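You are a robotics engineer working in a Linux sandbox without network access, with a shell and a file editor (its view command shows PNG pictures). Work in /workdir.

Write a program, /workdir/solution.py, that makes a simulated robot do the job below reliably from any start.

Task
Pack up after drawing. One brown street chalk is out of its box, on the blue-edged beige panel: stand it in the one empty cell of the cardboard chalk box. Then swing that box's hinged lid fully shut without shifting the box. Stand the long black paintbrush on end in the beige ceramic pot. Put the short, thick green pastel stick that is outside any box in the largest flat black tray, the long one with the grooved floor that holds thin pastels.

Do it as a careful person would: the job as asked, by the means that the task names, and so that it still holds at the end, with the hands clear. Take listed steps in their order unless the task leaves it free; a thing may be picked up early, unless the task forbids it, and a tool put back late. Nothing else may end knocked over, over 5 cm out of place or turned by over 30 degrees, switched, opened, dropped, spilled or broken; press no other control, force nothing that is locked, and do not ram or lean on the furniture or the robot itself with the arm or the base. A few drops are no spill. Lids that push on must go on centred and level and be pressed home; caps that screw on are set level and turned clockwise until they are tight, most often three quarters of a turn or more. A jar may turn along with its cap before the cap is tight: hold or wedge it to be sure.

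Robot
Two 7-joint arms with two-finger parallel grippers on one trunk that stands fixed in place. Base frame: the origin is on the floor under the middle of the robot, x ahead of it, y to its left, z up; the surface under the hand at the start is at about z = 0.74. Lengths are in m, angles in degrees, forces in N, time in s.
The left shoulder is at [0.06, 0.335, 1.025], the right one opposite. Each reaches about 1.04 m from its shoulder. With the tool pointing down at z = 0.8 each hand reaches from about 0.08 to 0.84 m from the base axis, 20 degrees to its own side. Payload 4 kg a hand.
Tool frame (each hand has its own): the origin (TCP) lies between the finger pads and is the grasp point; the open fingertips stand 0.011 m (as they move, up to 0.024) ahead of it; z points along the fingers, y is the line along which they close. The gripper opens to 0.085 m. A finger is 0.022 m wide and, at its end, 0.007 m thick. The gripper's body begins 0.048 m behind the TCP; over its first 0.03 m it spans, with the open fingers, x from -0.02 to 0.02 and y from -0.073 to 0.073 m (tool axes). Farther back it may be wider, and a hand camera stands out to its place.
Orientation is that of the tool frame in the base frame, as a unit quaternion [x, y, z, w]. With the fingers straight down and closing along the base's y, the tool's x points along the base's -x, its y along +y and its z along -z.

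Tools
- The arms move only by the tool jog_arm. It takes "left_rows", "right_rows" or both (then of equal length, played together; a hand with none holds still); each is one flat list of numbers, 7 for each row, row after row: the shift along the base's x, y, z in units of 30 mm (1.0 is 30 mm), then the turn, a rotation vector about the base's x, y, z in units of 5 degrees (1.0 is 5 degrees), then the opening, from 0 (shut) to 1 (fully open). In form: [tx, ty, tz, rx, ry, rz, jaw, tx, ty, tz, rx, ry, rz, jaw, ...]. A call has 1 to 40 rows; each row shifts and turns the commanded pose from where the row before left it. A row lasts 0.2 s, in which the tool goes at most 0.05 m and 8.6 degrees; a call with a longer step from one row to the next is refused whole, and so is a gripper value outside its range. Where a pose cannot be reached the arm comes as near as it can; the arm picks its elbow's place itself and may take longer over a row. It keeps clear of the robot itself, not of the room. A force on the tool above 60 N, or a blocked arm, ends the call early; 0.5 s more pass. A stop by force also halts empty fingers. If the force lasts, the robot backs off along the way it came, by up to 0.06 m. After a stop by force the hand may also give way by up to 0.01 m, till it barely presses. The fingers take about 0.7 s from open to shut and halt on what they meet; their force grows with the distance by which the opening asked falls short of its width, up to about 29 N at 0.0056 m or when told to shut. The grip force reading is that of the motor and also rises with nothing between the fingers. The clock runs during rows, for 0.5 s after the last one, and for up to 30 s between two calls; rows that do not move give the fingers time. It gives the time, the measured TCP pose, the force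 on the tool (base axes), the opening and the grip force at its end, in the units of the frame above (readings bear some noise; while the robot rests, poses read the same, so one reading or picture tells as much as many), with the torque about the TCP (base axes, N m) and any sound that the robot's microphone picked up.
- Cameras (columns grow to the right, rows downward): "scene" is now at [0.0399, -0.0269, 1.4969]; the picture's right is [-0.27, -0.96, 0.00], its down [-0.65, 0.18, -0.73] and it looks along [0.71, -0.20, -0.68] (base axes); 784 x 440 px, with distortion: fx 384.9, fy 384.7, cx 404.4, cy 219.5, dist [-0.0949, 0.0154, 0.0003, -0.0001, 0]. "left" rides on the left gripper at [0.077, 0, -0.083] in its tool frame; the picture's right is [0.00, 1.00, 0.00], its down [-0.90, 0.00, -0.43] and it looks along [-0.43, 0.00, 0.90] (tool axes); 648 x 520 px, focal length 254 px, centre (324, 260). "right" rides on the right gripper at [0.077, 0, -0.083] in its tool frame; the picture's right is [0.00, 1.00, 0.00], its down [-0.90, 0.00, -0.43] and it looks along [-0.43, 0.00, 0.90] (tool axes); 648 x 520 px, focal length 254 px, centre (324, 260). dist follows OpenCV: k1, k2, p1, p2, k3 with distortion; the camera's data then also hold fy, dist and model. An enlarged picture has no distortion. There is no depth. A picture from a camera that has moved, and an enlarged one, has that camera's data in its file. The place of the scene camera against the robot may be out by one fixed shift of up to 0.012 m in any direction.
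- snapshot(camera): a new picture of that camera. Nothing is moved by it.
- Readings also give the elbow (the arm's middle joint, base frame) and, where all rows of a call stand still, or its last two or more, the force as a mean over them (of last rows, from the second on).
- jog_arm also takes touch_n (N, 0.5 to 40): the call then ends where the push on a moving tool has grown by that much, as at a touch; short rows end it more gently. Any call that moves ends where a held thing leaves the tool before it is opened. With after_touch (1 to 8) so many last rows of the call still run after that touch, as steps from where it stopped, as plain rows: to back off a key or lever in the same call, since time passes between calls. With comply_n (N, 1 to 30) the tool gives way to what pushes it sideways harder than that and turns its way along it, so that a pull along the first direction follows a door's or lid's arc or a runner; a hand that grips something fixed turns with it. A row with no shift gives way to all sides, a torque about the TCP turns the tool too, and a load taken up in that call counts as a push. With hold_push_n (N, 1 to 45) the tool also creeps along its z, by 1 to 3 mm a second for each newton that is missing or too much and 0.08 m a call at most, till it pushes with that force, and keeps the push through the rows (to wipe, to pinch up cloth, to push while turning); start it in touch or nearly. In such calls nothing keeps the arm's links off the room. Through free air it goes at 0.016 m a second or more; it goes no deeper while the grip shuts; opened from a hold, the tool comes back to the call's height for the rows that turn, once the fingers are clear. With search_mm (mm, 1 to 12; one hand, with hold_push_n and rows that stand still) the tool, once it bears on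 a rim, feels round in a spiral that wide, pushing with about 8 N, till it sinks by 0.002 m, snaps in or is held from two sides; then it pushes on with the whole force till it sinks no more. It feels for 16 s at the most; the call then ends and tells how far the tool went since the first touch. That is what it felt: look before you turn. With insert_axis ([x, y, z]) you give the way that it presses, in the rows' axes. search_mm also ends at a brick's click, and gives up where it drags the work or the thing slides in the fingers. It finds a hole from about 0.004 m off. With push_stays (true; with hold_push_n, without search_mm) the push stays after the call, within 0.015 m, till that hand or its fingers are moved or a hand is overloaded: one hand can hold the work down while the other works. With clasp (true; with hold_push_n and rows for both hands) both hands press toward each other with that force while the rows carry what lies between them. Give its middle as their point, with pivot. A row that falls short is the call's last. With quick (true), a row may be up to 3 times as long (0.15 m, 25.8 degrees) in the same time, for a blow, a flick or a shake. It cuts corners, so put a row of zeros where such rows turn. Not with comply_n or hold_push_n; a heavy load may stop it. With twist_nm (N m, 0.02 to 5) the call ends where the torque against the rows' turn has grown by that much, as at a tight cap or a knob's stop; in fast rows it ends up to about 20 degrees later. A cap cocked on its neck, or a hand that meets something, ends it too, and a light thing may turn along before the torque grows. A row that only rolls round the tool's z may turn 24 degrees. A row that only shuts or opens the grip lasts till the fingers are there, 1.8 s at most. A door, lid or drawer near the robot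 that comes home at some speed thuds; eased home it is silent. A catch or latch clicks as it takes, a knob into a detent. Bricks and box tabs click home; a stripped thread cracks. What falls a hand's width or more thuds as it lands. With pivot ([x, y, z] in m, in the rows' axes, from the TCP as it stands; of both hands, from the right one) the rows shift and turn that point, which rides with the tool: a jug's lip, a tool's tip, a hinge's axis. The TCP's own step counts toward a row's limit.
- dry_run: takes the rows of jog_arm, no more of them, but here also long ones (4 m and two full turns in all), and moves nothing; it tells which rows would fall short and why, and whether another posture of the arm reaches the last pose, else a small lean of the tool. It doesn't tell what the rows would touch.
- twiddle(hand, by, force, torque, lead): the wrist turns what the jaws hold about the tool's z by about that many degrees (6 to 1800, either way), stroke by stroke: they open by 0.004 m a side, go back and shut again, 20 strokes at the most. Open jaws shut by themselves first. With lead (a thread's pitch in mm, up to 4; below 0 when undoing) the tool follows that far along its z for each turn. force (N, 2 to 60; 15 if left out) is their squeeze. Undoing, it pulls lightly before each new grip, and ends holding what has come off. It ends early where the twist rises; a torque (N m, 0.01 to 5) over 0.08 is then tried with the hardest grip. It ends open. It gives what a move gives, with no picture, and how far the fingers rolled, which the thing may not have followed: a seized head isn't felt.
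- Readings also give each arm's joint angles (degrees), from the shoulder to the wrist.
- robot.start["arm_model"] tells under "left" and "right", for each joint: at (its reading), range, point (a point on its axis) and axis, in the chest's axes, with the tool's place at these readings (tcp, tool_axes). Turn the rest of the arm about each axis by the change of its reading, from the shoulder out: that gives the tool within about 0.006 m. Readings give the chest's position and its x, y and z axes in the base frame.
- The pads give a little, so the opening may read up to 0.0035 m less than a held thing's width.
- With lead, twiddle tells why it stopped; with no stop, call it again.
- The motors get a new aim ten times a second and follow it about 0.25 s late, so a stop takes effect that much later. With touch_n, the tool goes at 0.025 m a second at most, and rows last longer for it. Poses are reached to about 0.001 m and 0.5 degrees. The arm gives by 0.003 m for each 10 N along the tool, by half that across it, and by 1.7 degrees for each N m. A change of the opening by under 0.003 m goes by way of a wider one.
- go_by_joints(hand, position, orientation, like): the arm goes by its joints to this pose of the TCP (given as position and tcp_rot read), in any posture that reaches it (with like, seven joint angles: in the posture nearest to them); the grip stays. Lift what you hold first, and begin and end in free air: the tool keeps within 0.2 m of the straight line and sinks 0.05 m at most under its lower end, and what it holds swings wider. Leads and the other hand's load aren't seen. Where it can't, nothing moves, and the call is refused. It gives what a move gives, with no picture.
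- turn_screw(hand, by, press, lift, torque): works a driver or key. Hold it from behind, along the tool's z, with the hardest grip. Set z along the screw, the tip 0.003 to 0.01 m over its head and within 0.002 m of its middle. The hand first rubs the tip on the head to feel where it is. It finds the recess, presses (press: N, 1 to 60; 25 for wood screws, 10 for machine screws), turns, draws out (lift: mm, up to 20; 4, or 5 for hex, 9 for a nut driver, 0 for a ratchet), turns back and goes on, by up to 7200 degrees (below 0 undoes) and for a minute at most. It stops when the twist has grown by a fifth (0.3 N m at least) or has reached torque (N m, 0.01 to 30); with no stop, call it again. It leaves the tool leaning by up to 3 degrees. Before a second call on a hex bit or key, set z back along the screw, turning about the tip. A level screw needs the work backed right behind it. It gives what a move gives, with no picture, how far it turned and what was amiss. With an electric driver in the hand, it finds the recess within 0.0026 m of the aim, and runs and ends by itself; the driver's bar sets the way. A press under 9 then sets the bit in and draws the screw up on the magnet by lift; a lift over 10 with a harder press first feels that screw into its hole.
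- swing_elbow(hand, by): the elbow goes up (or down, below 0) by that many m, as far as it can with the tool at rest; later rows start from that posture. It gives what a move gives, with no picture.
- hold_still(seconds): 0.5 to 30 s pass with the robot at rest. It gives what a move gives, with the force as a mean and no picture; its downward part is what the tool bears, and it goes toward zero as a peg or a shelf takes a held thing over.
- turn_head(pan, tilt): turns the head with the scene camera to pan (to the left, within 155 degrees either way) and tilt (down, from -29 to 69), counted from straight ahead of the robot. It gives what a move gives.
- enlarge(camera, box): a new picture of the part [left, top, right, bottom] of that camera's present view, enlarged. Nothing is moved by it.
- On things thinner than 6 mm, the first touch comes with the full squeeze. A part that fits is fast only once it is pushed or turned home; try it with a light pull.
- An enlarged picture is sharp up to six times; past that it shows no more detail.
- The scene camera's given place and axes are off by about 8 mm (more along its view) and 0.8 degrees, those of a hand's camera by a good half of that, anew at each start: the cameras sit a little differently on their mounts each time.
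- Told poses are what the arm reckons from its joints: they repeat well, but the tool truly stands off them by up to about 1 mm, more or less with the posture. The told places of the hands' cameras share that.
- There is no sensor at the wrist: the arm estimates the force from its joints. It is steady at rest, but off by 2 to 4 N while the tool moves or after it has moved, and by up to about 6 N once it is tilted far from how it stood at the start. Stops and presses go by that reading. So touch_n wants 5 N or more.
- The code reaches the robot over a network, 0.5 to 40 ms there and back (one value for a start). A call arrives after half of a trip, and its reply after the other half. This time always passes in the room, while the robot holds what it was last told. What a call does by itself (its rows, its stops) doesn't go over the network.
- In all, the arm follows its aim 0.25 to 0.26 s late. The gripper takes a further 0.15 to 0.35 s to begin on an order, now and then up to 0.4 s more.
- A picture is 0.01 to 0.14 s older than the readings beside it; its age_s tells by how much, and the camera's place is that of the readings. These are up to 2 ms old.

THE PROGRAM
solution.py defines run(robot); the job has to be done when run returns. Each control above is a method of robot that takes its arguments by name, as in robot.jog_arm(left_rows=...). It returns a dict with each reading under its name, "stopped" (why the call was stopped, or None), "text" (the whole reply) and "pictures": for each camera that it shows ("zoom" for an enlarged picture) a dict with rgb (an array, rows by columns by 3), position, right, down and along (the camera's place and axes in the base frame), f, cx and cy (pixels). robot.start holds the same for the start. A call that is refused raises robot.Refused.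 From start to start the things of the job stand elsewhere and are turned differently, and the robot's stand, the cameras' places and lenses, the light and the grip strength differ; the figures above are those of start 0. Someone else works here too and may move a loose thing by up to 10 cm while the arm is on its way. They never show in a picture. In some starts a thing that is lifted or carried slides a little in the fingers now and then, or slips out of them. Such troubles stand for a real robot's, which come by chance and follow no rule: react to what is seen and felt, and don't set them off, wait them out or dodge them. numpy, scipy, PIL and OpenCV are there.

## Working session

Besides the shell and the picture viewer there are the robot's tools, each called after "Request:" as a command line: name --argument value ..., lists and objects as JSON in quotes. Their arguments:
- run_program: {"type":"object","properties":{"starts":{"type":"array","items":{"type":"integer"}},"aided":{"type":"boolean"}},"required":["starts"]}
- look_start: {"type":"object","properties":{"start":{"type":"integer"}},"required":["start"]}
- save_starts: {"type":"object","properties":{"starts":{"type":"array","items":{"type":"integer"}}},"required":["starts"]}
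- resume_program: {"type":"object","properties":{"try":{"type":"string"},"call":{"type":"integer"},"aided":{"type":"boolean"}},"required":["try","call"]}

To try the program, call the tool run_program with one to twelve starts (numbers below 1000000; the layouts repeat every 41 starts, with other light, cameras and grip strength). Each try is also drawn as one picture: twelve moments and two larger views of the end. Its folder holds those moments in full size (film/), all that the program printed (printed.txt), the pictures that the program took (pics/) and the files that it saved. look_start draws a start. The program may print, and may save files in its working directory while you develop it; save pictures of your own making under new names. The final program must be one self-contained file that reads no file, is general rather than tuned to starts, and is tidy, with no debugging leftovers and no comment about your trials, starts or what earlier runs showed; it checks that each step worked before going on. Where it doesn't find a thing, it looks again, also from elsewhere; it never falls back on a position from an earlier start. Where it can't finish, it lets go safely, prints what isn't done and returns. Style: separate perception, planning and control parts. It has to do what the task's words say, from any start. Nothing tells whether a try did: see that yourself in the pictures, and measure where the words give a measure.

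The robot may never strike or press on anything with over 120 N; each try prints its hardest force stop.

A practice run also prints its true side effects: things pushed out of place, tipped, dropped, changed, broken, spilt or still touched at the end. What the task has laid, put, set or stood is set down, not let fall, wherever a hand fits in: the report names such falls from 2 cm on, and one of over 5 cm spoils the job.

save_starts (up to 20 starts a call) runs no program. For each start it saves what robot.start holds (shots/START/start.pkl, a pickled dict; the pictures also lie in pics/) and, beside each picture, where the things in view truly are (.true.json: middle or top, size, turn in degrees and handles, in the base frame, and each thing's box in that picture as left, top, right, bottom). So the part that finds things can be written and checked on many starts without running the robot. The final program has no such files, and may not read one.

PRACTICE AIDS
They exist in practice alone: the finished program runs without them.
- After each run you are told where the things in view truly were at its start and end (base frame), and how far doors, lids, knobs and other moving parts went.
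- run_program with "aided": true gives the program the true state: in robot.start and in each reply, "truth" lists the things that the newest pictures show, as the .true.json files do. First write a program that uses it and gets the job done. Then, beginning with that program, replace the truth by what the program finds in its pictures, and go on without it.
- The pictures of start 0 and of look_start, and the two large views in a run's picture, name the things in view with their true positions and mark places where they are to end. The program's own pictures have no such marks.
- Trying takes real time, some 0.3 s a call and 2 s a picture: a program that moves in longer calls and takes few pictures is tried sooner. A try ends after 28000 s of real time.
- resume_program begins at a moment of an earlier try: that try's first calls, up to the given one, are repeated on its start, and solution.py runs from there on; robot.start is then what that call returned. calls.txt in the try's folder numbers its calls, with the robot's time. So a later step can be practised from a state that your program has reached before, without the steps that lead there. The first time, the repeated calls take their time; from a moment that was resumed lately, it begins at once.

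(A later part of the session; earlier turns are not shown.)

```bash
cd /workdir/dev; cat src/45_eyes.py src/50_task.py
```

```text
# ======================================================================================
# Looking: which pictures to take, and what to read from them
# ======================================================================================

def seek_box(camera):
    """The open box anywhere in a camera's view, or None."""
    rough = find_open_box(camera.whole(), DESK_GRID)
    fit = rough and measure_box(camera.close_up(rough.corners(0.03)), rough, [1e-4] * 3 + [0.3] * 3)
    return fit and fit[1]


def seek_pot(camera):
    """The middle of the pot's rim anywhere in a camera's view, or None."""
    rough = find_pot(camera.whole(), DESK_GRID)
    return None if rough is None else pot_near(camera, rough)


def pot_near(camera, guess):
    return find_pot(camera.close_up_around(guess, 0.14), Grid.around(guess, 0.16, 0.001))


def seek_rod(camera, kind, box):
    """A rod of this kind that lies in the open anywhere in a camera's view, or None."""
    view = camera.whole()
    allowed = open_ground(view) & beside_box(view, box, DESK_GRID, DESK_Z + kind.radius)
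    for guess in lying_candidates(view, kind, DESK_GRID, DESK_Z, allowed):
        floor = floor_under(view, guess.centre) if kind is CHALK else DESK_Z
        close = camera.close_up_around(guess.centre, kind.length / 2 + 0.04)
        rod = measure_lying(close, kind, kind.lying(guess.centre, heading_of(guess.axis), floor))
        if rod:
            return rod
    return None


def rod_near(view, kind, guess, box):
    """The rod where it was last seen or as far from there as it may have been moved, or None."""
    rod = measure_lying(view, kind, guess)
    if rod is None:
        grid = Grid.around(guess.centre, kind.length / 2 + 0.14, 0.002)
        others = lying_candidates(view, kind, grid, guess.foot_z, beside_box(view, box, grid, guess.centre[2]))
        rod = next(filter(None, (measure_lying(view, kind, other) for other in others)), None)
    if rod and kind is CHALK:
        rod = measure_chalk(view, rod) or rod
    return rod if rod is None or kind is BRUSH else rod.towards(guess.axis)


def seek_tray_spot(camera, shoulders):
    """The roomiest empty part of the grooved tray that is in reach, or None."""
    def distance(point):
        return min(np.linalg.norm((point - shoulder)[:2]) for shoulder in shoulders)

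    def spot_near(point):
        return find_tray_spot(camera.close_up_around(point, 0.14), point)

    spots = [spot_near(point) for point in tray_candidates(camera.whole()) if distance(point) < 0.95]
    spots = [spot for spot in spots if distance(spot.middle) < 0.9 and spot.room > 0.015]
    best = spots and spot_near(max(spots, key=lambda spot: spot.room).middle)
    return best if best and best.room > 0.02 else None


class Eyes:
    """The three cameras, and the looks that keep them in agreement with each other and with the hands."""

    def __init__(self, rig, scene):
        self.rig, self.scene = rig, scene
        self.head = Camera(rig, "scene")
        self.hands = {arm: Camera(rig, arm.side, arm) for arm in rig.arms}

    def face_desk(self):
        way = DESK_GRID.points(DESK_Z).mean((0, 1)) - self.head.told.camera.p
        self.rig.command("turn_head", pan=float(heading_of(way)), tilt=float(angle_between(way, way * [1, 1, 0])))
        self.head.desk = desk_colour(self.head.whole(), DESK_GRID.points(DESK_Z)[::5, ::5].reshape(-1, 3))

    def survey(self):
        """Notes the bare parts of the desk and the tall things on it."""
        view = self.head.whole()
        self.scene.clutter = ~bare_desk(view)
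        for name, place in (("pot", find_pot(view, DESK_GRID)), ("bowl", find_bowl(view)), ("sharpener", find_sharpener(view))):
            if place is not None:
                setattr(self.scene, name, place)

    def calibrate(self, arm):
        """Learns a hand camera's true place from the open fingertips over the bare desk; tells whether it could."""
        camera = self.hands[arm]
        view = camera.whole()
        fitted, share = fit_camera_to_fingers(view, arm.pose)
        if share > 0.7:
            points = DESK_GRID.points(DESK_Z)[~self.scene.clutter][::7]
            camera.adopt(fitted.camera)
            camera.desk = desk_colour(fitted, points[np.linalg.norm((points - arm.pose.p)[:, :2], axis=1) < 0.25])
        return share > 0.7

    def box_from_both(self, arm, points, blockers):
        """Measures the box from a hand and makes the head agree with that. Gives both views and the box."""
        fit = measure_box(self.hands[arm].close_up(points), self.scene.box, [0.001] * 3 + [0.3] * 3, blockers)
        if fit is None:
            raise Failed(f"the {arm.side} hand's camera doesn't show the open box")
        near, box = fit
        fit = measure_box(self.head.close_up(points), box, SCENE_CAMERA_SPREAD, blockers)
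        if fit is None:
            raise Failed("the head's camera doesn't show the open box")
        far = replace(fit[0], camera=box.pose @ fit[1].pose.inverse() @ fit[0].camera)
        self.head.adopt(far.camera)
        return near, far, box

    def inspect_box(self, arm):
        """Measures the box and finds its empty cell."""
        near, far, box = self.box_from_both(arm, self.scene.box.corners(0.025), finger_blockers(arm.pose, arm.width))
        empty = empty_cells([near, far], box)
        if len(empty) != 1:
            raise Failed(f"the box shows {len(empty)} empty cells")
        self.scene.box = replace(box, empty_cell=empty[0])

    def chalk_at_box(self, arm, held):
        """Measures the box and, against it, the chalk in the hand. Gives the chalk in the tool's frame."""
        chalk = held.carried(arm.pose)
        points = np.vstack([self.scene.box.corners(0.008), chalk.surface()])
        near, far, self.scene.box = self.box_from_both(arm, points, [chalk, *finger_blockers(arm.pose, arm.width)])
        chalk, share = fit_chalk([near, far], chalk, [0.005] * 3 + [6] * 3, (0.008, 0.005, 0.003, 0.002, 0.0012, 0.001))
        if share < 0.45:
            raise Failed("the chalk isn't seen clearly in the hand")
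        return chalk.carried(arm.pose.inverse())

    def box_from_head(self):
        box = self.scene.box
        lid = box.lid_point(np.array([-0.6, 0.6]) * BOX_WIDTH, LID_LENGTH + 0.01, box.lid_angle)
        return self.head.close_up(np.vstack([box.corners(0.02), lid]))

    def box_is_full(self):
        """Also notes how far the lid stands open."""
        fit = measure_box(self.box_from_head(), self.scene.box, [1e-4] * 3 + [0.01] * 3)
        if fit is None:
            return False
        view, box = fit
        self.scene.box = replace(box, lid_angle=measure_lid(view, box, np.arange(80.0, 120.0))[0])
        return not empty_cells([view], box)

    def lid_is_shut(self):
        view, box = self.box_from_head(), self.scene.box
        angle, clarity = measure_lid(view, box, np.arange(0.0, 30.0))
        shut = angle < 3 and clarity > 0.3 and len(empty_cells([view], box)) > len(Box.cells()) - 3
        if shut:
            self.scene.box = replace(box, lid_angle=0.0)
        return shut

    def measure_pot(self, arm):
        """Measures the pot from a hand and makes the head agree with that."""
        pot = pot_near(self.hands[arm], self.scene.pot)
        if pot is None:
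            raise Failed(f"the {arm.side} hand's camera doesn't show the pot")
        self.scene.pot, from_head = pot, pot_near(self.head, pot)
        if from_head is not None:
            self.head.adopt(self.head.corrected(self.head.told).camera.moved(pot - from_head))

    def brush_at_pot(self, load):
        """Measures the brush in the hand and the pot under it; tells whether both are seen."""
        foot = load.arm.pose.apply(load.held.at(BRUSH_FOOT))
        held = measure_held_brush(self.hands[load.arm].close_up_around(foot, 0.07), load.arm.pose, load.held)
        pot = pot_near(self.head, self.scene.pot)
        if held is None or pot is None:
            return False
        load.held, self.scene.pot = held, pot
        return True

    def brush_is_in_pot(self):
        if self.scene.pot is None:
            return False
        view = self.head.close_up_around(self.scene.pot, 0.08)
        pot = find_pot(view, Grid.around(self.scene.pot, 0.06, 0.001))
        return black_in_pot(view, self.scene.pot if pot is None else pot) > 0.03

    def stick_is_in_tray(self):
        spot = self.scene.tray_spot
        if spot is None:
            return False
        view, grid = self.head.close_up_around(spot.middle, 0.1), Grid.around(spot.middle, 0.08, 0.001)
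        return any(measure_lying(view, STICK, guess) for guess in lying_candidates(view, STICK, grid, TRAY_FLOOR_Z))


# ======================================================================================
# The task
# ======================================================================================

ATTEMPTS = 4


class Job:
    def __init__(self, robot):
        self.rig, self.scene = Rig(robot), Scene()
        self.eyes, self.mover = Eyes(self.rig, self.scene), Mover(self.rig, self.scene)

    def nearest_arm(self, point):
        return min(self.rig.arms, key=lambda arm: np.linalg.norm(point - arm.chain.shoulder))

    # Finding and taking things

    def look_round(self):
        self.mover.park(self.rig.arms)
        if self.eyes.head.desk is None:
            self.eyes.face_desk()
        self.eyes.survey()

    def ready_camera(self, arm):
        """Calibrates a hand's camera before its first use."""
        if self.eyes.hands[arm].desk is not None:
            return
        for spot in backdrops(self.scene, arm.chain):
            self.mover.come_down(arm, facing(arm.chain, spot, 0.0, 0.12, (65, 80)), FULL_OPENING)
            if self.eyes.calibrate(arm):
                return
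        raise Failed(f"the {arm.side} hand's camera doesn't show the fingertips clearly")

    def search(self, name, seek):
        """Seeks a thing with the head's camera, then with the hands' from several places."""
        found = seek(self.eyes.head)
        for arm in self.rig.arms:
            for point in lookouts(arm.chain):
                if found is None:
                    self.ready_camera(arm)
                    self.mover.come_down(arm, facing(arm.chain, point, 0.0, 0.0, (65, 80)), FULL_OPENING)
                    found = seek(self.eyes.hands[arm])
        if found is None:
            raise Failed(f"the {name} isn't found")
        return found

    def find_rod(self, kind):
        return self.search(kind.name, lambda camera: seek_rod(camera, kind, self.scene.box))

    def fetch(self, arm, kind, rod, grasps, goals, plunge=0.0):
        """Takes a lying rod in a way that leads to one of the goals, and gives that goal.

        A rod that can't be taken so where it lies is first laid on the bare desk.
        """
        for _ in range(ATTEMPTS + 2):
            carrier, transfer = arm, plan_transfer(self.mover.router(arm), self.scene, rod, grasps(rod), goals, plunge)
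            direct = transfer is not None
            if not direct:
                carrier, transfer = self.plan_relay(arm, kind, rod, min(grasps(rod), key=lambda grasp: grasp.cost))
            rod, arrived = self.home_in(carrier, kind, rod, transfer)
            if arrived:
                self.mover.pick_up(carrier, rod, transfer.grasp)
                if direct:
                    return transfer.goal
                rod = self.mover.set_down(transfer.goal)
                rod = self.look_at_rod(carrier, kind, kind.lying(rod.centre, heading_of(rod.axis), DESK_Z))
        raise Failed(f"the {kind.name} doesn't stay where it can be taken")

    def plan_relay(self, arm, kind, rod, last_grasp):
        rests = desk_rests(self.scene, self.mover.router(arm), rod, last_grasp)
        for carrier in sorted(self.rig.arms, key=lambda other: other is not arm):
            transfer = plan_transfer(self.mover.router(carrier), self.scene, rod, fetching_grasps(rod),
                                     lambda grasp, rod: lay_down_poses(grasp, rod, rests))
            if transfer:
                return carrier, transfer
        raise Failed(f"neither hand can take the {kind.name} where it lies")

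    def look_at_rod(self, arm, kind, guess):
        rod = rod_near(self.eyes.hands[arm].whole(), kind, guess, self.scene.box)
        if rod is None:
            raise Failed(f"the {kind.name} is no longer where it was seen")
        return rod

    def home_in(self, arm, kind, rod, transfer):
        """Brings the open fingers round a rod, looking on the way.

        Gives the rod as last seen and whether the fingers are round it; they aren't if it lies too far from the plan.
        """
        grasp, planned = transfer.grasp, transfer.grasp.pose(rod)
        router, body = self.mover.router(arm), hand_points(grasp.opening(rod))
        self.ready_camera(arm)
        self.mover.enter(arm, transfer.entry, transfer.entry_joints, grasp.opening(rod))
        for height in (0.12, 0.035, 0.035, 0.035):
            aimed = grasp.pose(rod)
            self.mover.travel(arm, router.above(aimed, height))
            rod = self.look_at_rod(arm, kind, rod)
            pose = grasp.pose(rod)
            if not (pose.is_near(planned, 0.02, 15) and router.fits(pose, body)):
                break
            if height < 0.1 and pose.is_near(aimed, 0.005, 5):
                if self.straddle(arm, kind, rod, pose):
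                    return rod, True
                arm.line(router.above(pose, height), 0.012)
        return rod, False

    def straddle(self, arm, kind, rod, pose):
        """Lowers the open fingers round a rod; tells whether they got down and it is still there."""
        if arm.line(pose, 0.005, GUARD_FORCE):
            if arm.pose.p[2] > pose.p[2] + 0.004:
                return False
            arm.line(arm.pose.raised(0.0012))
        seen = measure_lying(self.eyes.hands[arm].whole(), kind, rod)
        return seen is None or np.linalg.norm(seen.centre - rod.centre) < 0.01

    # The chalk

    def stand_chalk(self):
        scene = self.scene
        scene.box = self.search("open chalk box", seek_box)
        arm = self.nearest_arm(scene.box.middle)
        chalk = self.find_rod(CHALK)
        self.ready_camera(arm)
        self.mover.come_down(arm, box_viewing_poses(scene.box), FULL_OPENING)
        self.eyes.inspect_box(arm)
        self.fetch(arm, CHALK, chalk, standing_grasps,
                   lambda grasp, rod: [(chalk_over_cell(scene.box, grasp.held(rod), 0.04), 0.0)], plunge=0.09)
        load = self.mover.load
        self.mover.carry(chalk_over_cell(scene.box, load.held, 0.04))
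        for _ in range(ATTEMPTS):
            self.hover_over_cell(load)
            if self.insert_chalk(arm, scene.box, load.held.towards(UP)):
                self.mover.release()
                arm.line(arm.pose.raised(0.09), 0.012)
                return
            arm.line(arm.pose.raised(0.04), 0.012)
        raise Failed("the chalk doesn't go into its cell")

    def hover_over_cell(self, load):
        """Brings the chalk's foot just over the empty cell, measuring until the aim holds."""
        arm = load.arm
        for _ in range(ATTEMPTS):
            load.held = self.eyes.chalk_at_box(arm, load.held)
            hover = chalk_over_cell(self.scene.box, load.held, 0.01)
            if arm.pose.is_near(hover, 0.004, 2):
                return
            arm.line(hover, 0.012, GUARD_FORCE)
        raise Failed("the chalk doesn't keep still over its cell")

    def insert_chalk(self, arm, box, held):
        """Lowers the chalk into the cell until the fingers meet its neighbours; tells whether it went in."""
        def foot():
            return box.pose.inverse().apply(held.carried(arm.pose).at(held.length / 2)) - [*box.cell_xy(*box.empty_cell), 0]

        def shift_to(x, y):
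            arm.settle(arm.pose.moved(box.pose.R @ ([x, y, 0] - foot() * [1, 1, 0])))

        def sinks_to(z, step):
            return not arm.line(arm.pose.raised(z - foot()[2]), step, TOUCH_FORCE)

        inward = -np.sign(box.cell_xy(*box.empty_cell)[1])
        arm.line(chalk_over_cell(box, held, 0.004), 0.004)
        shift_to(0, 0.0008 * inward)
        if not sinks_to(DIVIDER_Z + 0.004, 0.0012):
            return False
        for x, y in ((0, -0.0003), (0, -0.0013), (0.0012, -0.0003), (-0.0012, -0.0003), (0, 0.0008)):
            shift_to(x, y * inward)
            if sinks_to(DIVIDER_Z - 0.009, 0.0008):
                sinks_to(BOX_FLOOR_Z + 0.01, 0.002)
                return True
            arm.line(arm.pose.raised(0.005), 0.002)
        return False

    # The lid

    def shut_lid(self):
        """Hooks the shut fingers behind the lid, follows its arc and eases it home."""
        box = self.scene.box
        arm = self.nearest_arm(box.middle)
        self.mover.come_down(arm, lid_poses(box, [box.lid_angle], 0.04, 0.17), 0.0)
        if arm.line(lid_poses(box, [box.lid_angle], 0.04)[0], 0.012, GUARD_FORCE):
            raise Failed("the hand met something behind the lid")
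        if arm.follow(lid_poses(box, np.arange(box.lid_angle, 6, -3.0)), GUARD_FORCE):
            raise Failed("the lid is held up on its way")
        arm.line(lid_poses(box, [0], -0.002)[0], 0.0008, TOUCH_FORCE)

    # The brush

    def stand_brush(self):
        scene = self.scene
        scene.brush_top, scene.pot = None, self.search("pot", seek_pot)
        arm = self.nearest_arm(scene.pot)
        brush = self.find_rod(BRUSH)
        self.ready_camera(arm)
        self.mover.come_down(arm, facing(arm.chain, scene.pot, 0.1, 0.125, (50, 40)), FULL_OPENING)
        self.eyes.measure_pot(arm)
        ahead = heading_of(scene.pot - arm.chain.shoulder)
        hover = self.fetch(arm, BRUSH, brush, brush_grasps,
                           lambda grasp, rod: brush_over_pot(scene.pot, grasp.held(rod), ahead), BRUSH_DROP)
        load = self.mover.load
        goal = brush_in_pot(self.hover_over_pot(load, hover), load.held)
        self.mover.lower(goal, 0.02)
        self.mover.release()
        scene.brush_top = load.held.carried(goal).at(0.05)
        arm.line(arm.pose.moved(-0.08 * arm.pose.R[:, 2]), 0.015)

    def hover_over_pot(self, load, hover):
        """Brings the brush's foot over the pot, measuring both until the aim holds. Gives that aim."""
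        arm, scene = load.arm, self.scene
        self.mover.carry(hover)
        for _ in range(ATTEMPTS):
            if not self.eyes.brush_at_pot(load):
                arm.line(hover.moved(0.11 * unit((arm.chain.shoulder - hover.p) * [1, 1, 0])), 0.015)
                if not self.eyes.brush_at_pot(load):
                    raise Failed("the pot and the brush's foot aren't both seen")
            last, router = hover, self.mover.router(arm)
            aims = [(pose, cost) for pose, cost in brush_over_pot(scene.pot, load.held, heading_of(hover.R[:, 2]))
                    if router.fits(pose, self.mover.body(arm))]
            if not aims:
                raise Failed("the pot is out of reach as the brush is held")
            hover = min(aims, key=lambda item: item[1])[0]
            arm.line(hover, 0.015)
            if hover.is_near(last, 0.006, 3):
                return hover
        raise Failed("the brush doesn't keep still over the pot")

    # The pastel stick

    def put_stick(self):
        scene = self.scene
        shoulders = [arm.chain.shoulder for arm in self.rig.arms]
        stick = self.find_rod(STICK)
        scene.tray_spot = self.search("empty part of the grooved tray", lambda camera: seek_tray_spot(camera, shoulders))
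        rests = tray_rests(scene.tray_spot)
        self.mover.set_down(self.fetch(self.nearest_arm(scene.tray_spot.middle), STICK, stick, fetching_grasps,
                                       lambda grasp, rod: lay_down_poses(grasp, rod, rests)))

    # Running the steps

    def attempt(self, name, action):
        """Runs an action and gives its result; if it fails, tells why and gives None."""
        try:
            return action()
        except Failed as trouble:
            print(f"{name}: {trouble}")
            return None

    def achieve(self, name, step, check):
        """Tries a step until the cameras show it done; tells whether they did."""
        for _ in range(ATTEMPTS):
            for action in (step, self.mover.free_hands, self.look_round):
                self.attempt(name, action)
            if self.scene.box and self.attempt(name, check):
                return True
        print(f"Not done: {name}")
        return False

    def run(self):
        self.attempt("look round", self.look_round)
        if self.achieve("stand the chalk in its box", self.stand_chalk, self.eyes.box_is_full):
            self.achieve("shut the lid", self.shut_lid, self.eyes.lid_is_shut)
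        else:
            print("Not done: shut the lid")
        self.achieve("stand the brush in the pot", self.stand_brush, self.eyes.brush_is_in_pot)
        self.achieve("put the green stick in the tray", self.put_stick, self.eyes.stick_is_in_tray)


def run(robot):
    Job(robot).run()
```

```bash
cd /workdir/dev; cat src/20_views.py src/21_outlines.py src/22_box.py
```

```text
# ======================================================================================
# Perception: pictures
# ======================================================================================

# How far a camera may be from its told pose: shifts and turns in its own axes.
SCENE_CAMERA_SPREAD = [0.007, 0.007, 0.01, 0.6, 0.6, 0.6]
HAND_CAMERA_SPREAD = [0.003, 0.003, 0.005, 0.3, 0.3, 0.3]


@dataclass
class View:
    """A picture with its camera, whose x is the picture's right, y its down and z the line of sight."""
    rgb: np.ndarray
    camera: Pose
    focal: np.ndarray
    centre: np.ndarray
    radial: tuple = (0.0, 0.0)
    desk: np.ndarray = None     # the bare desk's colour in this camera

    @staticmethod
    def of(picture):
        axes = np.column_stack([picture["right"], picture["down"], picture["along"]])
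        return View(np.asarray(picture["rgb"]), Pose(np.array(picture["position"]), Rotation.from_matrix(axes).as_matrix()),
                    np.array([picture["f"], picture.get("fy", picture["f"])]), np.array([picture["cx"], picture["cy"]]),
                    tuple(picture.get("dist", (0.0, 0.0))[:2]))

    def nudged(self, values):
        """The view with its camera shifted by three values and turned by three more, in its own axes."""
        return replace(self, camera=self.camera @ Pose(values[:3], turn(values[3:6])))

    def project(self, points):
        """Pixel (column, row) of each point; far outside the picture for what the lens can't see."""
        local = (np.asarray(points) - self.camera.p) @ self.camera.R
        flat = local[..., :2] / np.maximum(local[..., 2:], 1e-6)
        square = np.minimum((flat ** 2).sum(-1, keepdims=True), 4.0)
        return self.centre - 0.5 + self.focal * flat * (1 + self.radial[0] * square + self.radial[1] * square ** 2)

    def shows(self, points, border=1.0):
        pixels = self.project(points)
        return ((pixels > border) & (pixels < np.array(self.rgb.shape[1::-1]) - 1 - border)).all(-1)

    def sample(self, points, image=None):
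        return sample_pixels(self.rgb if image is None else image, self.project(points))

    def tones(self, colours):
        """Lightness, redness and blueness of colours, as logarithms against those of the desk."""
        red, green, blue = np.moveaxis(np.log((colours + 3.0) / (self.desk + 3.0)), -1, 0)
        return (red + green + blue) / 3, red - green, blue - green

    def pixel_size(self, point):
        return np.linalg.norm(point - self.camera.p) / self.focal[0]

    def flat(self, grid, z):
        """The colours of the picture, laid flat on a grid at a height; black where the picture ends."""
        points = grid.points(z)
        blur = max(grid.cell / self.pixel_size(points.mean((0, 1))) / 2.5, 0.5)
        colours = self.sample(points, cv2.GaussianBlur(self.rgb.astype(np.float32), (0, 0), blur))
        return colours * self.shows(points)[..., None]

    def painted(self, grid, z, paint):
        return paint(*self.tones(self.flat(grid, z)))


def sample_pixels(image, pixels):
    """The image's values at an array of rows by columns of (column, row) places."""
    return cv2.remap(image, np.clip(pixels, -1e4, 1e4).astype(np.float32), None, cv2.INTER_LINEAR,
                     borderMode=cv2.BORDER_REPLICATE)


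def desk_colour(view, points):
    """The usual colour at points that mostly lie on the bare desk; dark things in front of it are left out."""
    colours = view.sample(points[None, view.shows(points)])[0].astype(float)
    light = colours.mean(1)
    return np.median(colours[light > 0.55 * np.percentile(light, 80)], axis=0)


# Paints: tests on the tones of a picture.

def desk_wood(light, red, blue):
    return (abs(red) < 0.07) & (abs(blue) < 0.09) & (light > -0.55) & (light < 0.3)


def plain_ground(light, red, blue):
    """The desk or the panel, also in shadow or glare."""
    return (abs(red) < 0.16) & (blue > -0.2) & (blue < 0.1 + np.maximum(light, 0) / 2) & (light > -0.8)


def chalk_brown(light, red, blue):
    return (red > 0.16) & (red < 0.8) & (blue < 0.03) & (blue > -0.9 * red - 0.04) & (light < 0.3)


def pastel_green(light, red, blue):
    return (red < -0.35) & (blue < -0.1) & (light > -1.8)


def pot_beige(light, red, blue):
    return (red > -0.07) & (red < 0.2) & (blue > -0.4) & (blue < 0.07) & (light > -1.6)


def sharpener_teal(light, red, blue):
    return (red < -0.35) & (blue > -0.03) & (blue < 0.3) & (light > -1.8)


def brush_black(light, red, blue):
    return (light < -0.4) & (blue > 0.0) & (red < 0.05)


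def vivid(light, red, blue):
    return (np.hypot(red, blue) > 0.45) & (light > -1.2)


def tray_black(light, red, blue):
    return (light < -0.6) & (abs(red + 0.1) < 0.2) & (abs(blue - 0.15) < 0.25)


# ======================================================================================
# Perception: fitting outlines to pictures
# ======================================================================================

@dataclass
class Outline:
    """Points on a model's lines, with the direction along the line and across it at each.

    Across the line the picture gets brighter ("rise"), has a thin bright line ("ridge") or just changes ("step").
    If there is a `paint`, the tones before the line have to pass that test.
    """
    points: np.ndarray
    along: np.ndarray
    across: np.ndarray
    look: str
    paint: object = None

    @staticmethod
    def of_lines(lines, look, spacing=0.003):
        """From (start, end, across) straight lines."""
        parts = []
        for start, end, across in np.array(lines, float):
            count = max(round(np.linalg.norm(end - start) / spacing), 2)
            points = start + np.outer((np.arange(count) + 0.5) / count, end - start)
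            parts.append(np.broadcast_arrays(points, unit(end - start), across))
        return Outline(*np.concatenate(parts, axis=1), look)

    def carried(self, pose):
        return replace(self, points=pose.apply(self.points), along=self.along @ pose.R.T, across=self.across @ pose.R.T)


def locate(view, outline, reach):
    """Looks up to `reach` across the outline for its lines.

    Gives the pixels found, the normals there scaled to metres a pixel, and the contrast.
    """
    pixels = view.project(outline.points)
    tangent = view.project(outline.points + 1e-4 * outline.along) - pixels
    tangent /= np.linalg.norm(tangent, axis=1, keepdims=True) + 1e-12
    normal = tangent[:, ::-1] * [1, -1]
    normal *= np.where(((view.project(outline.points + 1e-4 * outline.across) - pixels) * normal).sum(1) < 0, -1, 1)[:, None]
    size = np.linalg.norm(outline.points - view.camera.p, axis=1, keepdims=True) / view.focal[0]
    span = max(reach / np.median(size), 2.0)
    offsets = np.arange(-np.ceil(span) - 5, np.ceil(span) + 5.1, 0.5)
    places = pixels[:, None] + offsets[:, None] * normal[:, None]
    colours = np.mean([sample_pixels(view.rgb, places + side * tangent[:, None]) for side in (-2, -1, 0, 1, 2)], axis=0)
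    profile = np.sqrt(colours + 8.0)
    if outline.look == "ridge":
        width = max(1.2 * DIVIDER_THICKNESS / np.median(size), 2.0)
        response = -ndimage.gaussian_filter1d(profile.mean(2), width, axis=1, order=2) * width ** 2 * 2
    else:
        slope = ndimage.gaussian_filter1d(profile, 2.0, axis=1, order=1) * 5
        response = slope.mean(2) if outline.look == "rise" else np.linalg.norm(slope, axis=2) / 3 ** 0.5
    peaks = (response == ndimage.maximum_filter1d(response, 3, axis=1)) & (abs(offsets) <= span)
    if outline.paint:
        painted = outline.paint(*view.tones(colours))
        peaks &= np.roll(painted, 5, axis=1) & np.roll(painted, 9, axis=1)
    best = np.clip(np.argmax(peaks * response * (1 - 0.5 * (offsets / span) ** 2), axis=1), 1, len(offsets) - 2)
    rows = np.arange(len(best))
    before, top, after = (response[rows, best + step] for step in (-1, 0, 1))
    shift = offsets[best] + 0.25 * (before - after) / np.minimum(before - 2 * top + after, -1e-6)
    return pixels + shift[:, None] * normal, normal * size, top * peaks[rows, best] * view.shows(outline.points, 4)


def fit_outlines(model, spreads, reaches, noise=0.0003):
    """Fits the parameters of model(parameters) -> [(view, outline, seen)] from zero, each within about its spread.

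    Gives the parameters and the share of the outline that is met by a line in the picture.
    """
    spreads = np.array(spreads, float)
    scaled = np.zeros(len(spreads))
    for reach in reaches:
        found = [(locate(view, outline, reach), seen(view, outline)) for view, outline, seen in model(scaled * spreads)]
        masks = [visible & (contrast > 0.35) for (_, _, contrast), visible in found]

        def misses(values):
            return np.concatenate([((view.project(outline.points) - pixels) * normal).sum(1)[mask] for (view, outline, _),
                                   ((pixels, normal, _), _), mask in zip(model(values * spreads), found, masks)])

        scale = max(reach / 4, noise)
        for _ in range(3):
            miss = misses(scaled)
            slopes = np.column_stack([(misses(scaled + step) - miss) / 0.01 for step in 0.01 * np.eye(len(scaled))])
            for _ in range(4):
                weights = 0.15 / (scale ** 2 + miss ** 2)
                change = -np.linalg.solve(slopes.T @ (slopes * weights[:, None]) + np.eye(len(scaled)),
                                          slopes.T @ (weights * miss) + scaled)
                scaled, miss = scaled + change, miss + slopes @ change
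    return scaled * spreads, (abs(miss) < 2 * noise).sum() / max(sum(visible.sum() for _, visible in found), 1)


def hidden(view, points, rods):
    """Which points lie behind one of the rods, as the camera sees them."""
    mask = np.zeros(len(points), bool)
    for rod in rods:
        start, end = points - rod.centre, view.camera.p - rod.centre
        high, rise = start @ rod.axis, (end - start) @ rod.axis
        flat, run = start - np.outer(high, rod.axis), end - start - np.outer(rise, rod.axis)
        passes = np.sort((np.array([[-0.5], [0.5]]) * rod.length - high) / np.where(abs(rise) < 1e-9, 1e-9, rise), axis=0)
        nearest = np.clip(-(flat * run).sum(1) / (run * run).sum(1), *np.clip(passes, 0, 1))
        mask |= (passes[1] > 0) & (np.linalg.norm(flat + nearest[:, None] * run, axis=1) < rod.radius + 0.001)
    return mask


def rod_outline(rod, eye, paint):
    """The silhouette of a round rod as seen from a point."""
    away = eye - rod.centre
    flat = away - rod.axis * (away @ rod.axis)
    front, side = unit(flat), unit(np.cross(rod.axis, flat))
    graze = np.arccos(min(rod.radius / np.linalg.norm(flat), 1.0))
    parts = []
    for sign in (-1, 1):
        outward = np.cos(graze) * front + sign * np.sin(graze) * side
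        parts.append(np.broadcast_arrays(rod.at(np.linspace(-0.45, 0.45, 36) * rod.length) + rod.radius * outward, rod.axis, outward))
    for sign in (-1, 1):
        face_seen = (eye - rod.at(sign * rod.length / 2)) @ rod.axis * sign > 0
        angles = np.linspace(-1, 1, 11)[:, None] + np.pi * face_seen
        outward = np.cos(angles) * front + np.sin(angles) * side
        parts.append(np.broadcast_arrays(rod.at(sign * rod.length / 2) + rod.radius * outward,
                                         np.cross(rod.axis, outward), sign * rod.axis))
    return Outline(*np.concatenate(parts, axis=1), "step", paint)


def all_seen(view, outline):
    return view.shows(outline.points, 4)


def finger_blockers(tool, opening):
    """Rods that stand for the fingers and their links where these hide something."""
    half, lead = opening / 2, fingertip_lead(opening)
    limbs = [([0, half + 0.011, lead], [0, half + 0.011, lead - 0.04], 0.0105),
             ([0, half + 0.02, lead - 0.03], [0, 0.055, -0.08], 0.019)]
    return [Rod.between(*tool.apply(np.array([a, b]) * [1, side, 1]), radius) for a, b, radius in limbs for side in (1, -1)]


def fit_chalk(views, chalk, spreads, reaches):
    """Fits the chalk's place and direction to its silhouettes. Gives the chalk and how well it fits."""
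    def placed(values):
        return replace(chalk, centre=chalk.centre + values[:3], axis=turn(values[3:]) @ chalk.axis)

    def model(values):
        seen = replace(placed(values), length=CHALK_LENGTH - 2 * CHALK_BEVEL, radius=CHALK_RADIUS + 0.0001)
        return [(view, rod_outline(seen, view.camera.p, chalk_brown), all_seen) for view in views]

    values, share = fit_outlines(model, spreads, reaches)
    return placed(values), share


def finger_outline():
    """The silhouette of the wide open fingertips as the hand's camera sees them, in the tool frame."""
    x, inner, outer, tip = 0.0094, FULL_OPENING / 2, FULL_OPENING / 2 + 0.0082, fingertip_lead(FULL_OPENING)
    lines = (([x, inner, tip], [x, outer, tip], [0, 0, 1]),
             ([x - 0.001, inner, tip], [0.002 - x, inner, tip], [0, 0, 1]),
             ([-x, inner, tip - 0.003], [-x, inner, tip - 0.032], [-1, 0, 0]),
             ([x, outer, tip], [x, outer, tip - 0.009], [0, 1, 0]))
    return Outline.of_lines([np.array(line) * [1, side, 1] for side in (1, -1) for line in lines], "rise", 0.001)


def fit_camera_to_fingers(view, tool):
    """The view with the hand's camera where the wide open fingertips show it to be, and how well they fit."""
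    fingers = finger_outline().carried(tool)
    light = cv2.GaussianBlur(np.log(view.rgb.mean(2, dtype=np.float32) + 10), (0, 0), 1.2)
    ticks = np.arange(-0.0135, 0.014, 0.0015)
    shifts = np.array(list(itertools.product(ticks, repeat=3)))[:, None]
    outside, inside = (view.sample(fingers.points + side * fingers.across - shifts, light) for side in (0.0015, -0.0015))
    rough = replace(view, camera=view.camera.moved(shifts[np.clip(outside - inside, -1, 1).mean(1).argmax(), 0]))
    values, share = fit_outlines(lambda values: [(rough.nudged(values), fingers, all_seen)],
                                 HAND_CAMERA_SPREAD, (0.002, 0.0015, 0.001))
    return rough.nudged(values), share


# ======================================================================================
# Perception: the chalk box
# ======================================================================================

def edge_field(image):
    """Edge strength up to 1 at each pixel, as a complex number whose angle is twice the edge's normal."""
    soft = cv2.GaussianBlur(np.sqrt(image + 8), (0, 0), 0.7)
    slope = cv2.Sobel(soft, cv2.CV_32F, 1, 0) + 1j * cv2.Sobel(soft, cv2.CV_32F, 0, 1)
    field = (slope ** 2).mean(2)
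    return field / (abs(field) + 4.0)


def ring_response(field, radius, square_heading=None):
    """How well the edges round each pixel form a circle of this radius in pixels; 1 at best.

    With a square's heading, only those arcs count that such a square's sides can't be taken for.
    """
    ticks = np.arange(-int(radius) - 3, int(radius) + 4)
    offset = ticks + 1j * ticks[:, None]
    weight = np.exp(-(abs(offset) - radius) ** 2 / 1.5)
    if square_heading is not None:
        weight *= np.sin(2 * (np.angle(offset) - np.radians(square_heading))) ** 4
    kernel = weight / weight.sum() * np.exp(2j * np.angle(offset))
    return sum(cv2.filter2D(part(field).astype(np.float32), -1, part(kernel).astype(np.float32)) for part in (np.real, np.imag))


def find_open_box(view, grid):
    """The box whose cells best cover round chalk tops, or None. Its hinge is taken to face away from the robot."""
    discs = np.clip(ring_response(edge_field(view.flat(grid, CHALK_TOP_Z)), CHALK_RADIUS / grid.cell), 0, 0.45)
    discs = cv2.GaussianBlur(cv2.dilate(discs, grid.disc(0.002)), (0, 0), 0.001 / grid.cell)
    pad = int(BOX_WIDTH / grid.cell)
    padded = np.pad(discs, pad)
    cells = np.array([[*Box.cell_xy(*cell), 0] for cell in Box.cells()])
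    best = (0.0, None)
    for heading in np.arange(0, 180, 2.0):
        R = turn(UP * heading)
        offsets = pad + np.rint(cells @ R.T / grid.cell).astype(int)
        score = sum(padded[row:row + grid.shape[0], column:column + grid.shape[1]] for column, row, _ in offsets) / len(cells)
        row, column = np.unravel_index(score.argmax(), score.shape)
        if score[row, column] > best[0]:
            best = score[row, column], Pose(grid.point(column, row, 0.0), R)
    score, pose = best
    if score < 0.2:
        return None
    return Box(pose).backing(pose.p)


def box_outlines():
    """The inner edge of the box's rim, and the top of its dividers."""
    x, y = BOX_WIDTH / 2 - BOX_WALL, BOX_DEPTH / 2 - BOX_WALL
    rim = [line for side in (-1, 1) for line in (
        ([-x, side * y, BOX_RIM_Z], [x, side * y, BOX_RIM_Z], [0, side, 0]),
        ([side * x, -y, BOX_RIM_Z], [side * x, y, BOX_RIM_Z], [side, 0, 0]))]
    xs, ys = Box.cell_xy(np.arange(1, BOX_COLUMNS) - 0.5, np.arange(1, BOX_ROWS) - 0.5)
    dividers = ([([at, -y, DIVIDER_Z], [at, y, DIVIDER_Z], [1, 0, 0]) for at in xs]
                + [([-x, at, DIVIDER_Z], [x, at, DIVIDER_Z], [0, 1, 0]) for at in ys])
    return Outline.of_lines(rim, "rise"), Outline.of_lines(dividers, "ridge", 0.002)


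def seen_over_rim(view, box, points):
    rays = view.camera.p - points
    at_rim = box.pose.inverse().apply(points + rays * (BOX_RIM_Z - points[:, 2:]) / rays[:, 2:])
    return (abs(at_rim[:, :2]) < np.array([BOX_WIDTH, BOX_DEPTH]) / 2 - BOX_WALL - 0.002).all(1) & view.shows(points, 4)


def fit_box(view, box, camera_spread, box_spread=(0.02, 0.02, 5.0), blockers=()):
    """Fits both the camera and the box to the rim and the dividers. Gives the view, the box and how well they fit."""
    rim, dividers = box_outlines()

    def placed(values):
        return view.nudged(values), replace(box, pose=box.pose @ Pose(np.r_[values[6:8], 0], turn(UP * values[8])))

    def model(values):
        moved, shifted = placed(values)
        return [(moved, rim.carried(shifted.pose),
                 lambda _, line: moved.shows(line.points, 4) & ~hidden(moved, line.points, blockers)),
                (moved, dividers.carried(shifted.pose),
                 lambda _, line: seen_over_rim(moved, shifted, line.points)
                 & ~hidden(moved, line.points, [*blockers, *shifted.chalks()]))]

    values, share = fit_outlines(model, [*camera_spread, *box_spread], (0.005, 0.003, 0.002, 0.0012, 0.001))
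    return *placed(values), share


def measure_box(view, box, camera_spread, blockers=()):
    """Fits the box from where it was, or else from where its chalks show. Gives (view, box), or None."""
    fit = fit_box(view, box, camera_spread, blockers=blockers)
    rough = find_open_box(view, Grid.around(box.middle, 0.18, 0.0012)) if fit[2] < 0.8 else None
    if rough:
        second = fit_box(view, replace(box, pose=rough.backing(box.back).pose), camera_spread, blockers=blockers)
        fit = max(fit, second, key=lambda item: item[2])
    return fit[:2] if fit[2] > 0.6 else None


def empty_cells(views, box):
    """The cells of the box in which the views show no round top of a chalk."""
    grid = Grid.around(box.middle, 0.11, 0.0008)
    radius = (CHALK_RADIUS - CHALK_BEVEL / 2) / grid.cell
    rings = np.mean([cv2.dilate(ring_response(edge_field(3 * view.flat(grid, CHALK_TOP_Z)), radius, heading_of(box.back)),
                                grid.disc(0.002)) for view in views], axis=0)
    return [cell for cell in Box.cells() if rings[grid.index(box.pose.apply([*Box.cell_xy(*cell), 0]))] < 0.28]


def measure_lid(view, box, angles):
    """The one of these angles at which the lid's three free edges best meet edges in the picture, and how well."""
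    field = edge_field(view.rgb.astype(np.float32))
    field = cv2.GaussianBlur(np.dstack([field.real, field.imag]).astype(np.float32), (0, 0), 0.001 / view.pixel_size(box.middle))
    steps, half, length = np.linspace(0.1, 0.9, 30), BOX_WIDTH / 2 - 0.001, LID_LENGTH - 0.001
    score = 0.0
    for along, radius in ((-half, steps * length), (half, steps * length), ((2 * steps - 1) * half, length)):
        pixels = view.project(box.lid_point(along, radius, angles[:, None], 0.001))
        direction = np.exp(2j * np.angle((pixels[:, -1] - pixels[:, 0]) @ [1, 1j]))
        score = score - np.real(sample_pixels(field, pixels).mean(1) @ [1, 1j] / direction) / 3
    return float(angles[score.argmax()]), float(score.max())
```

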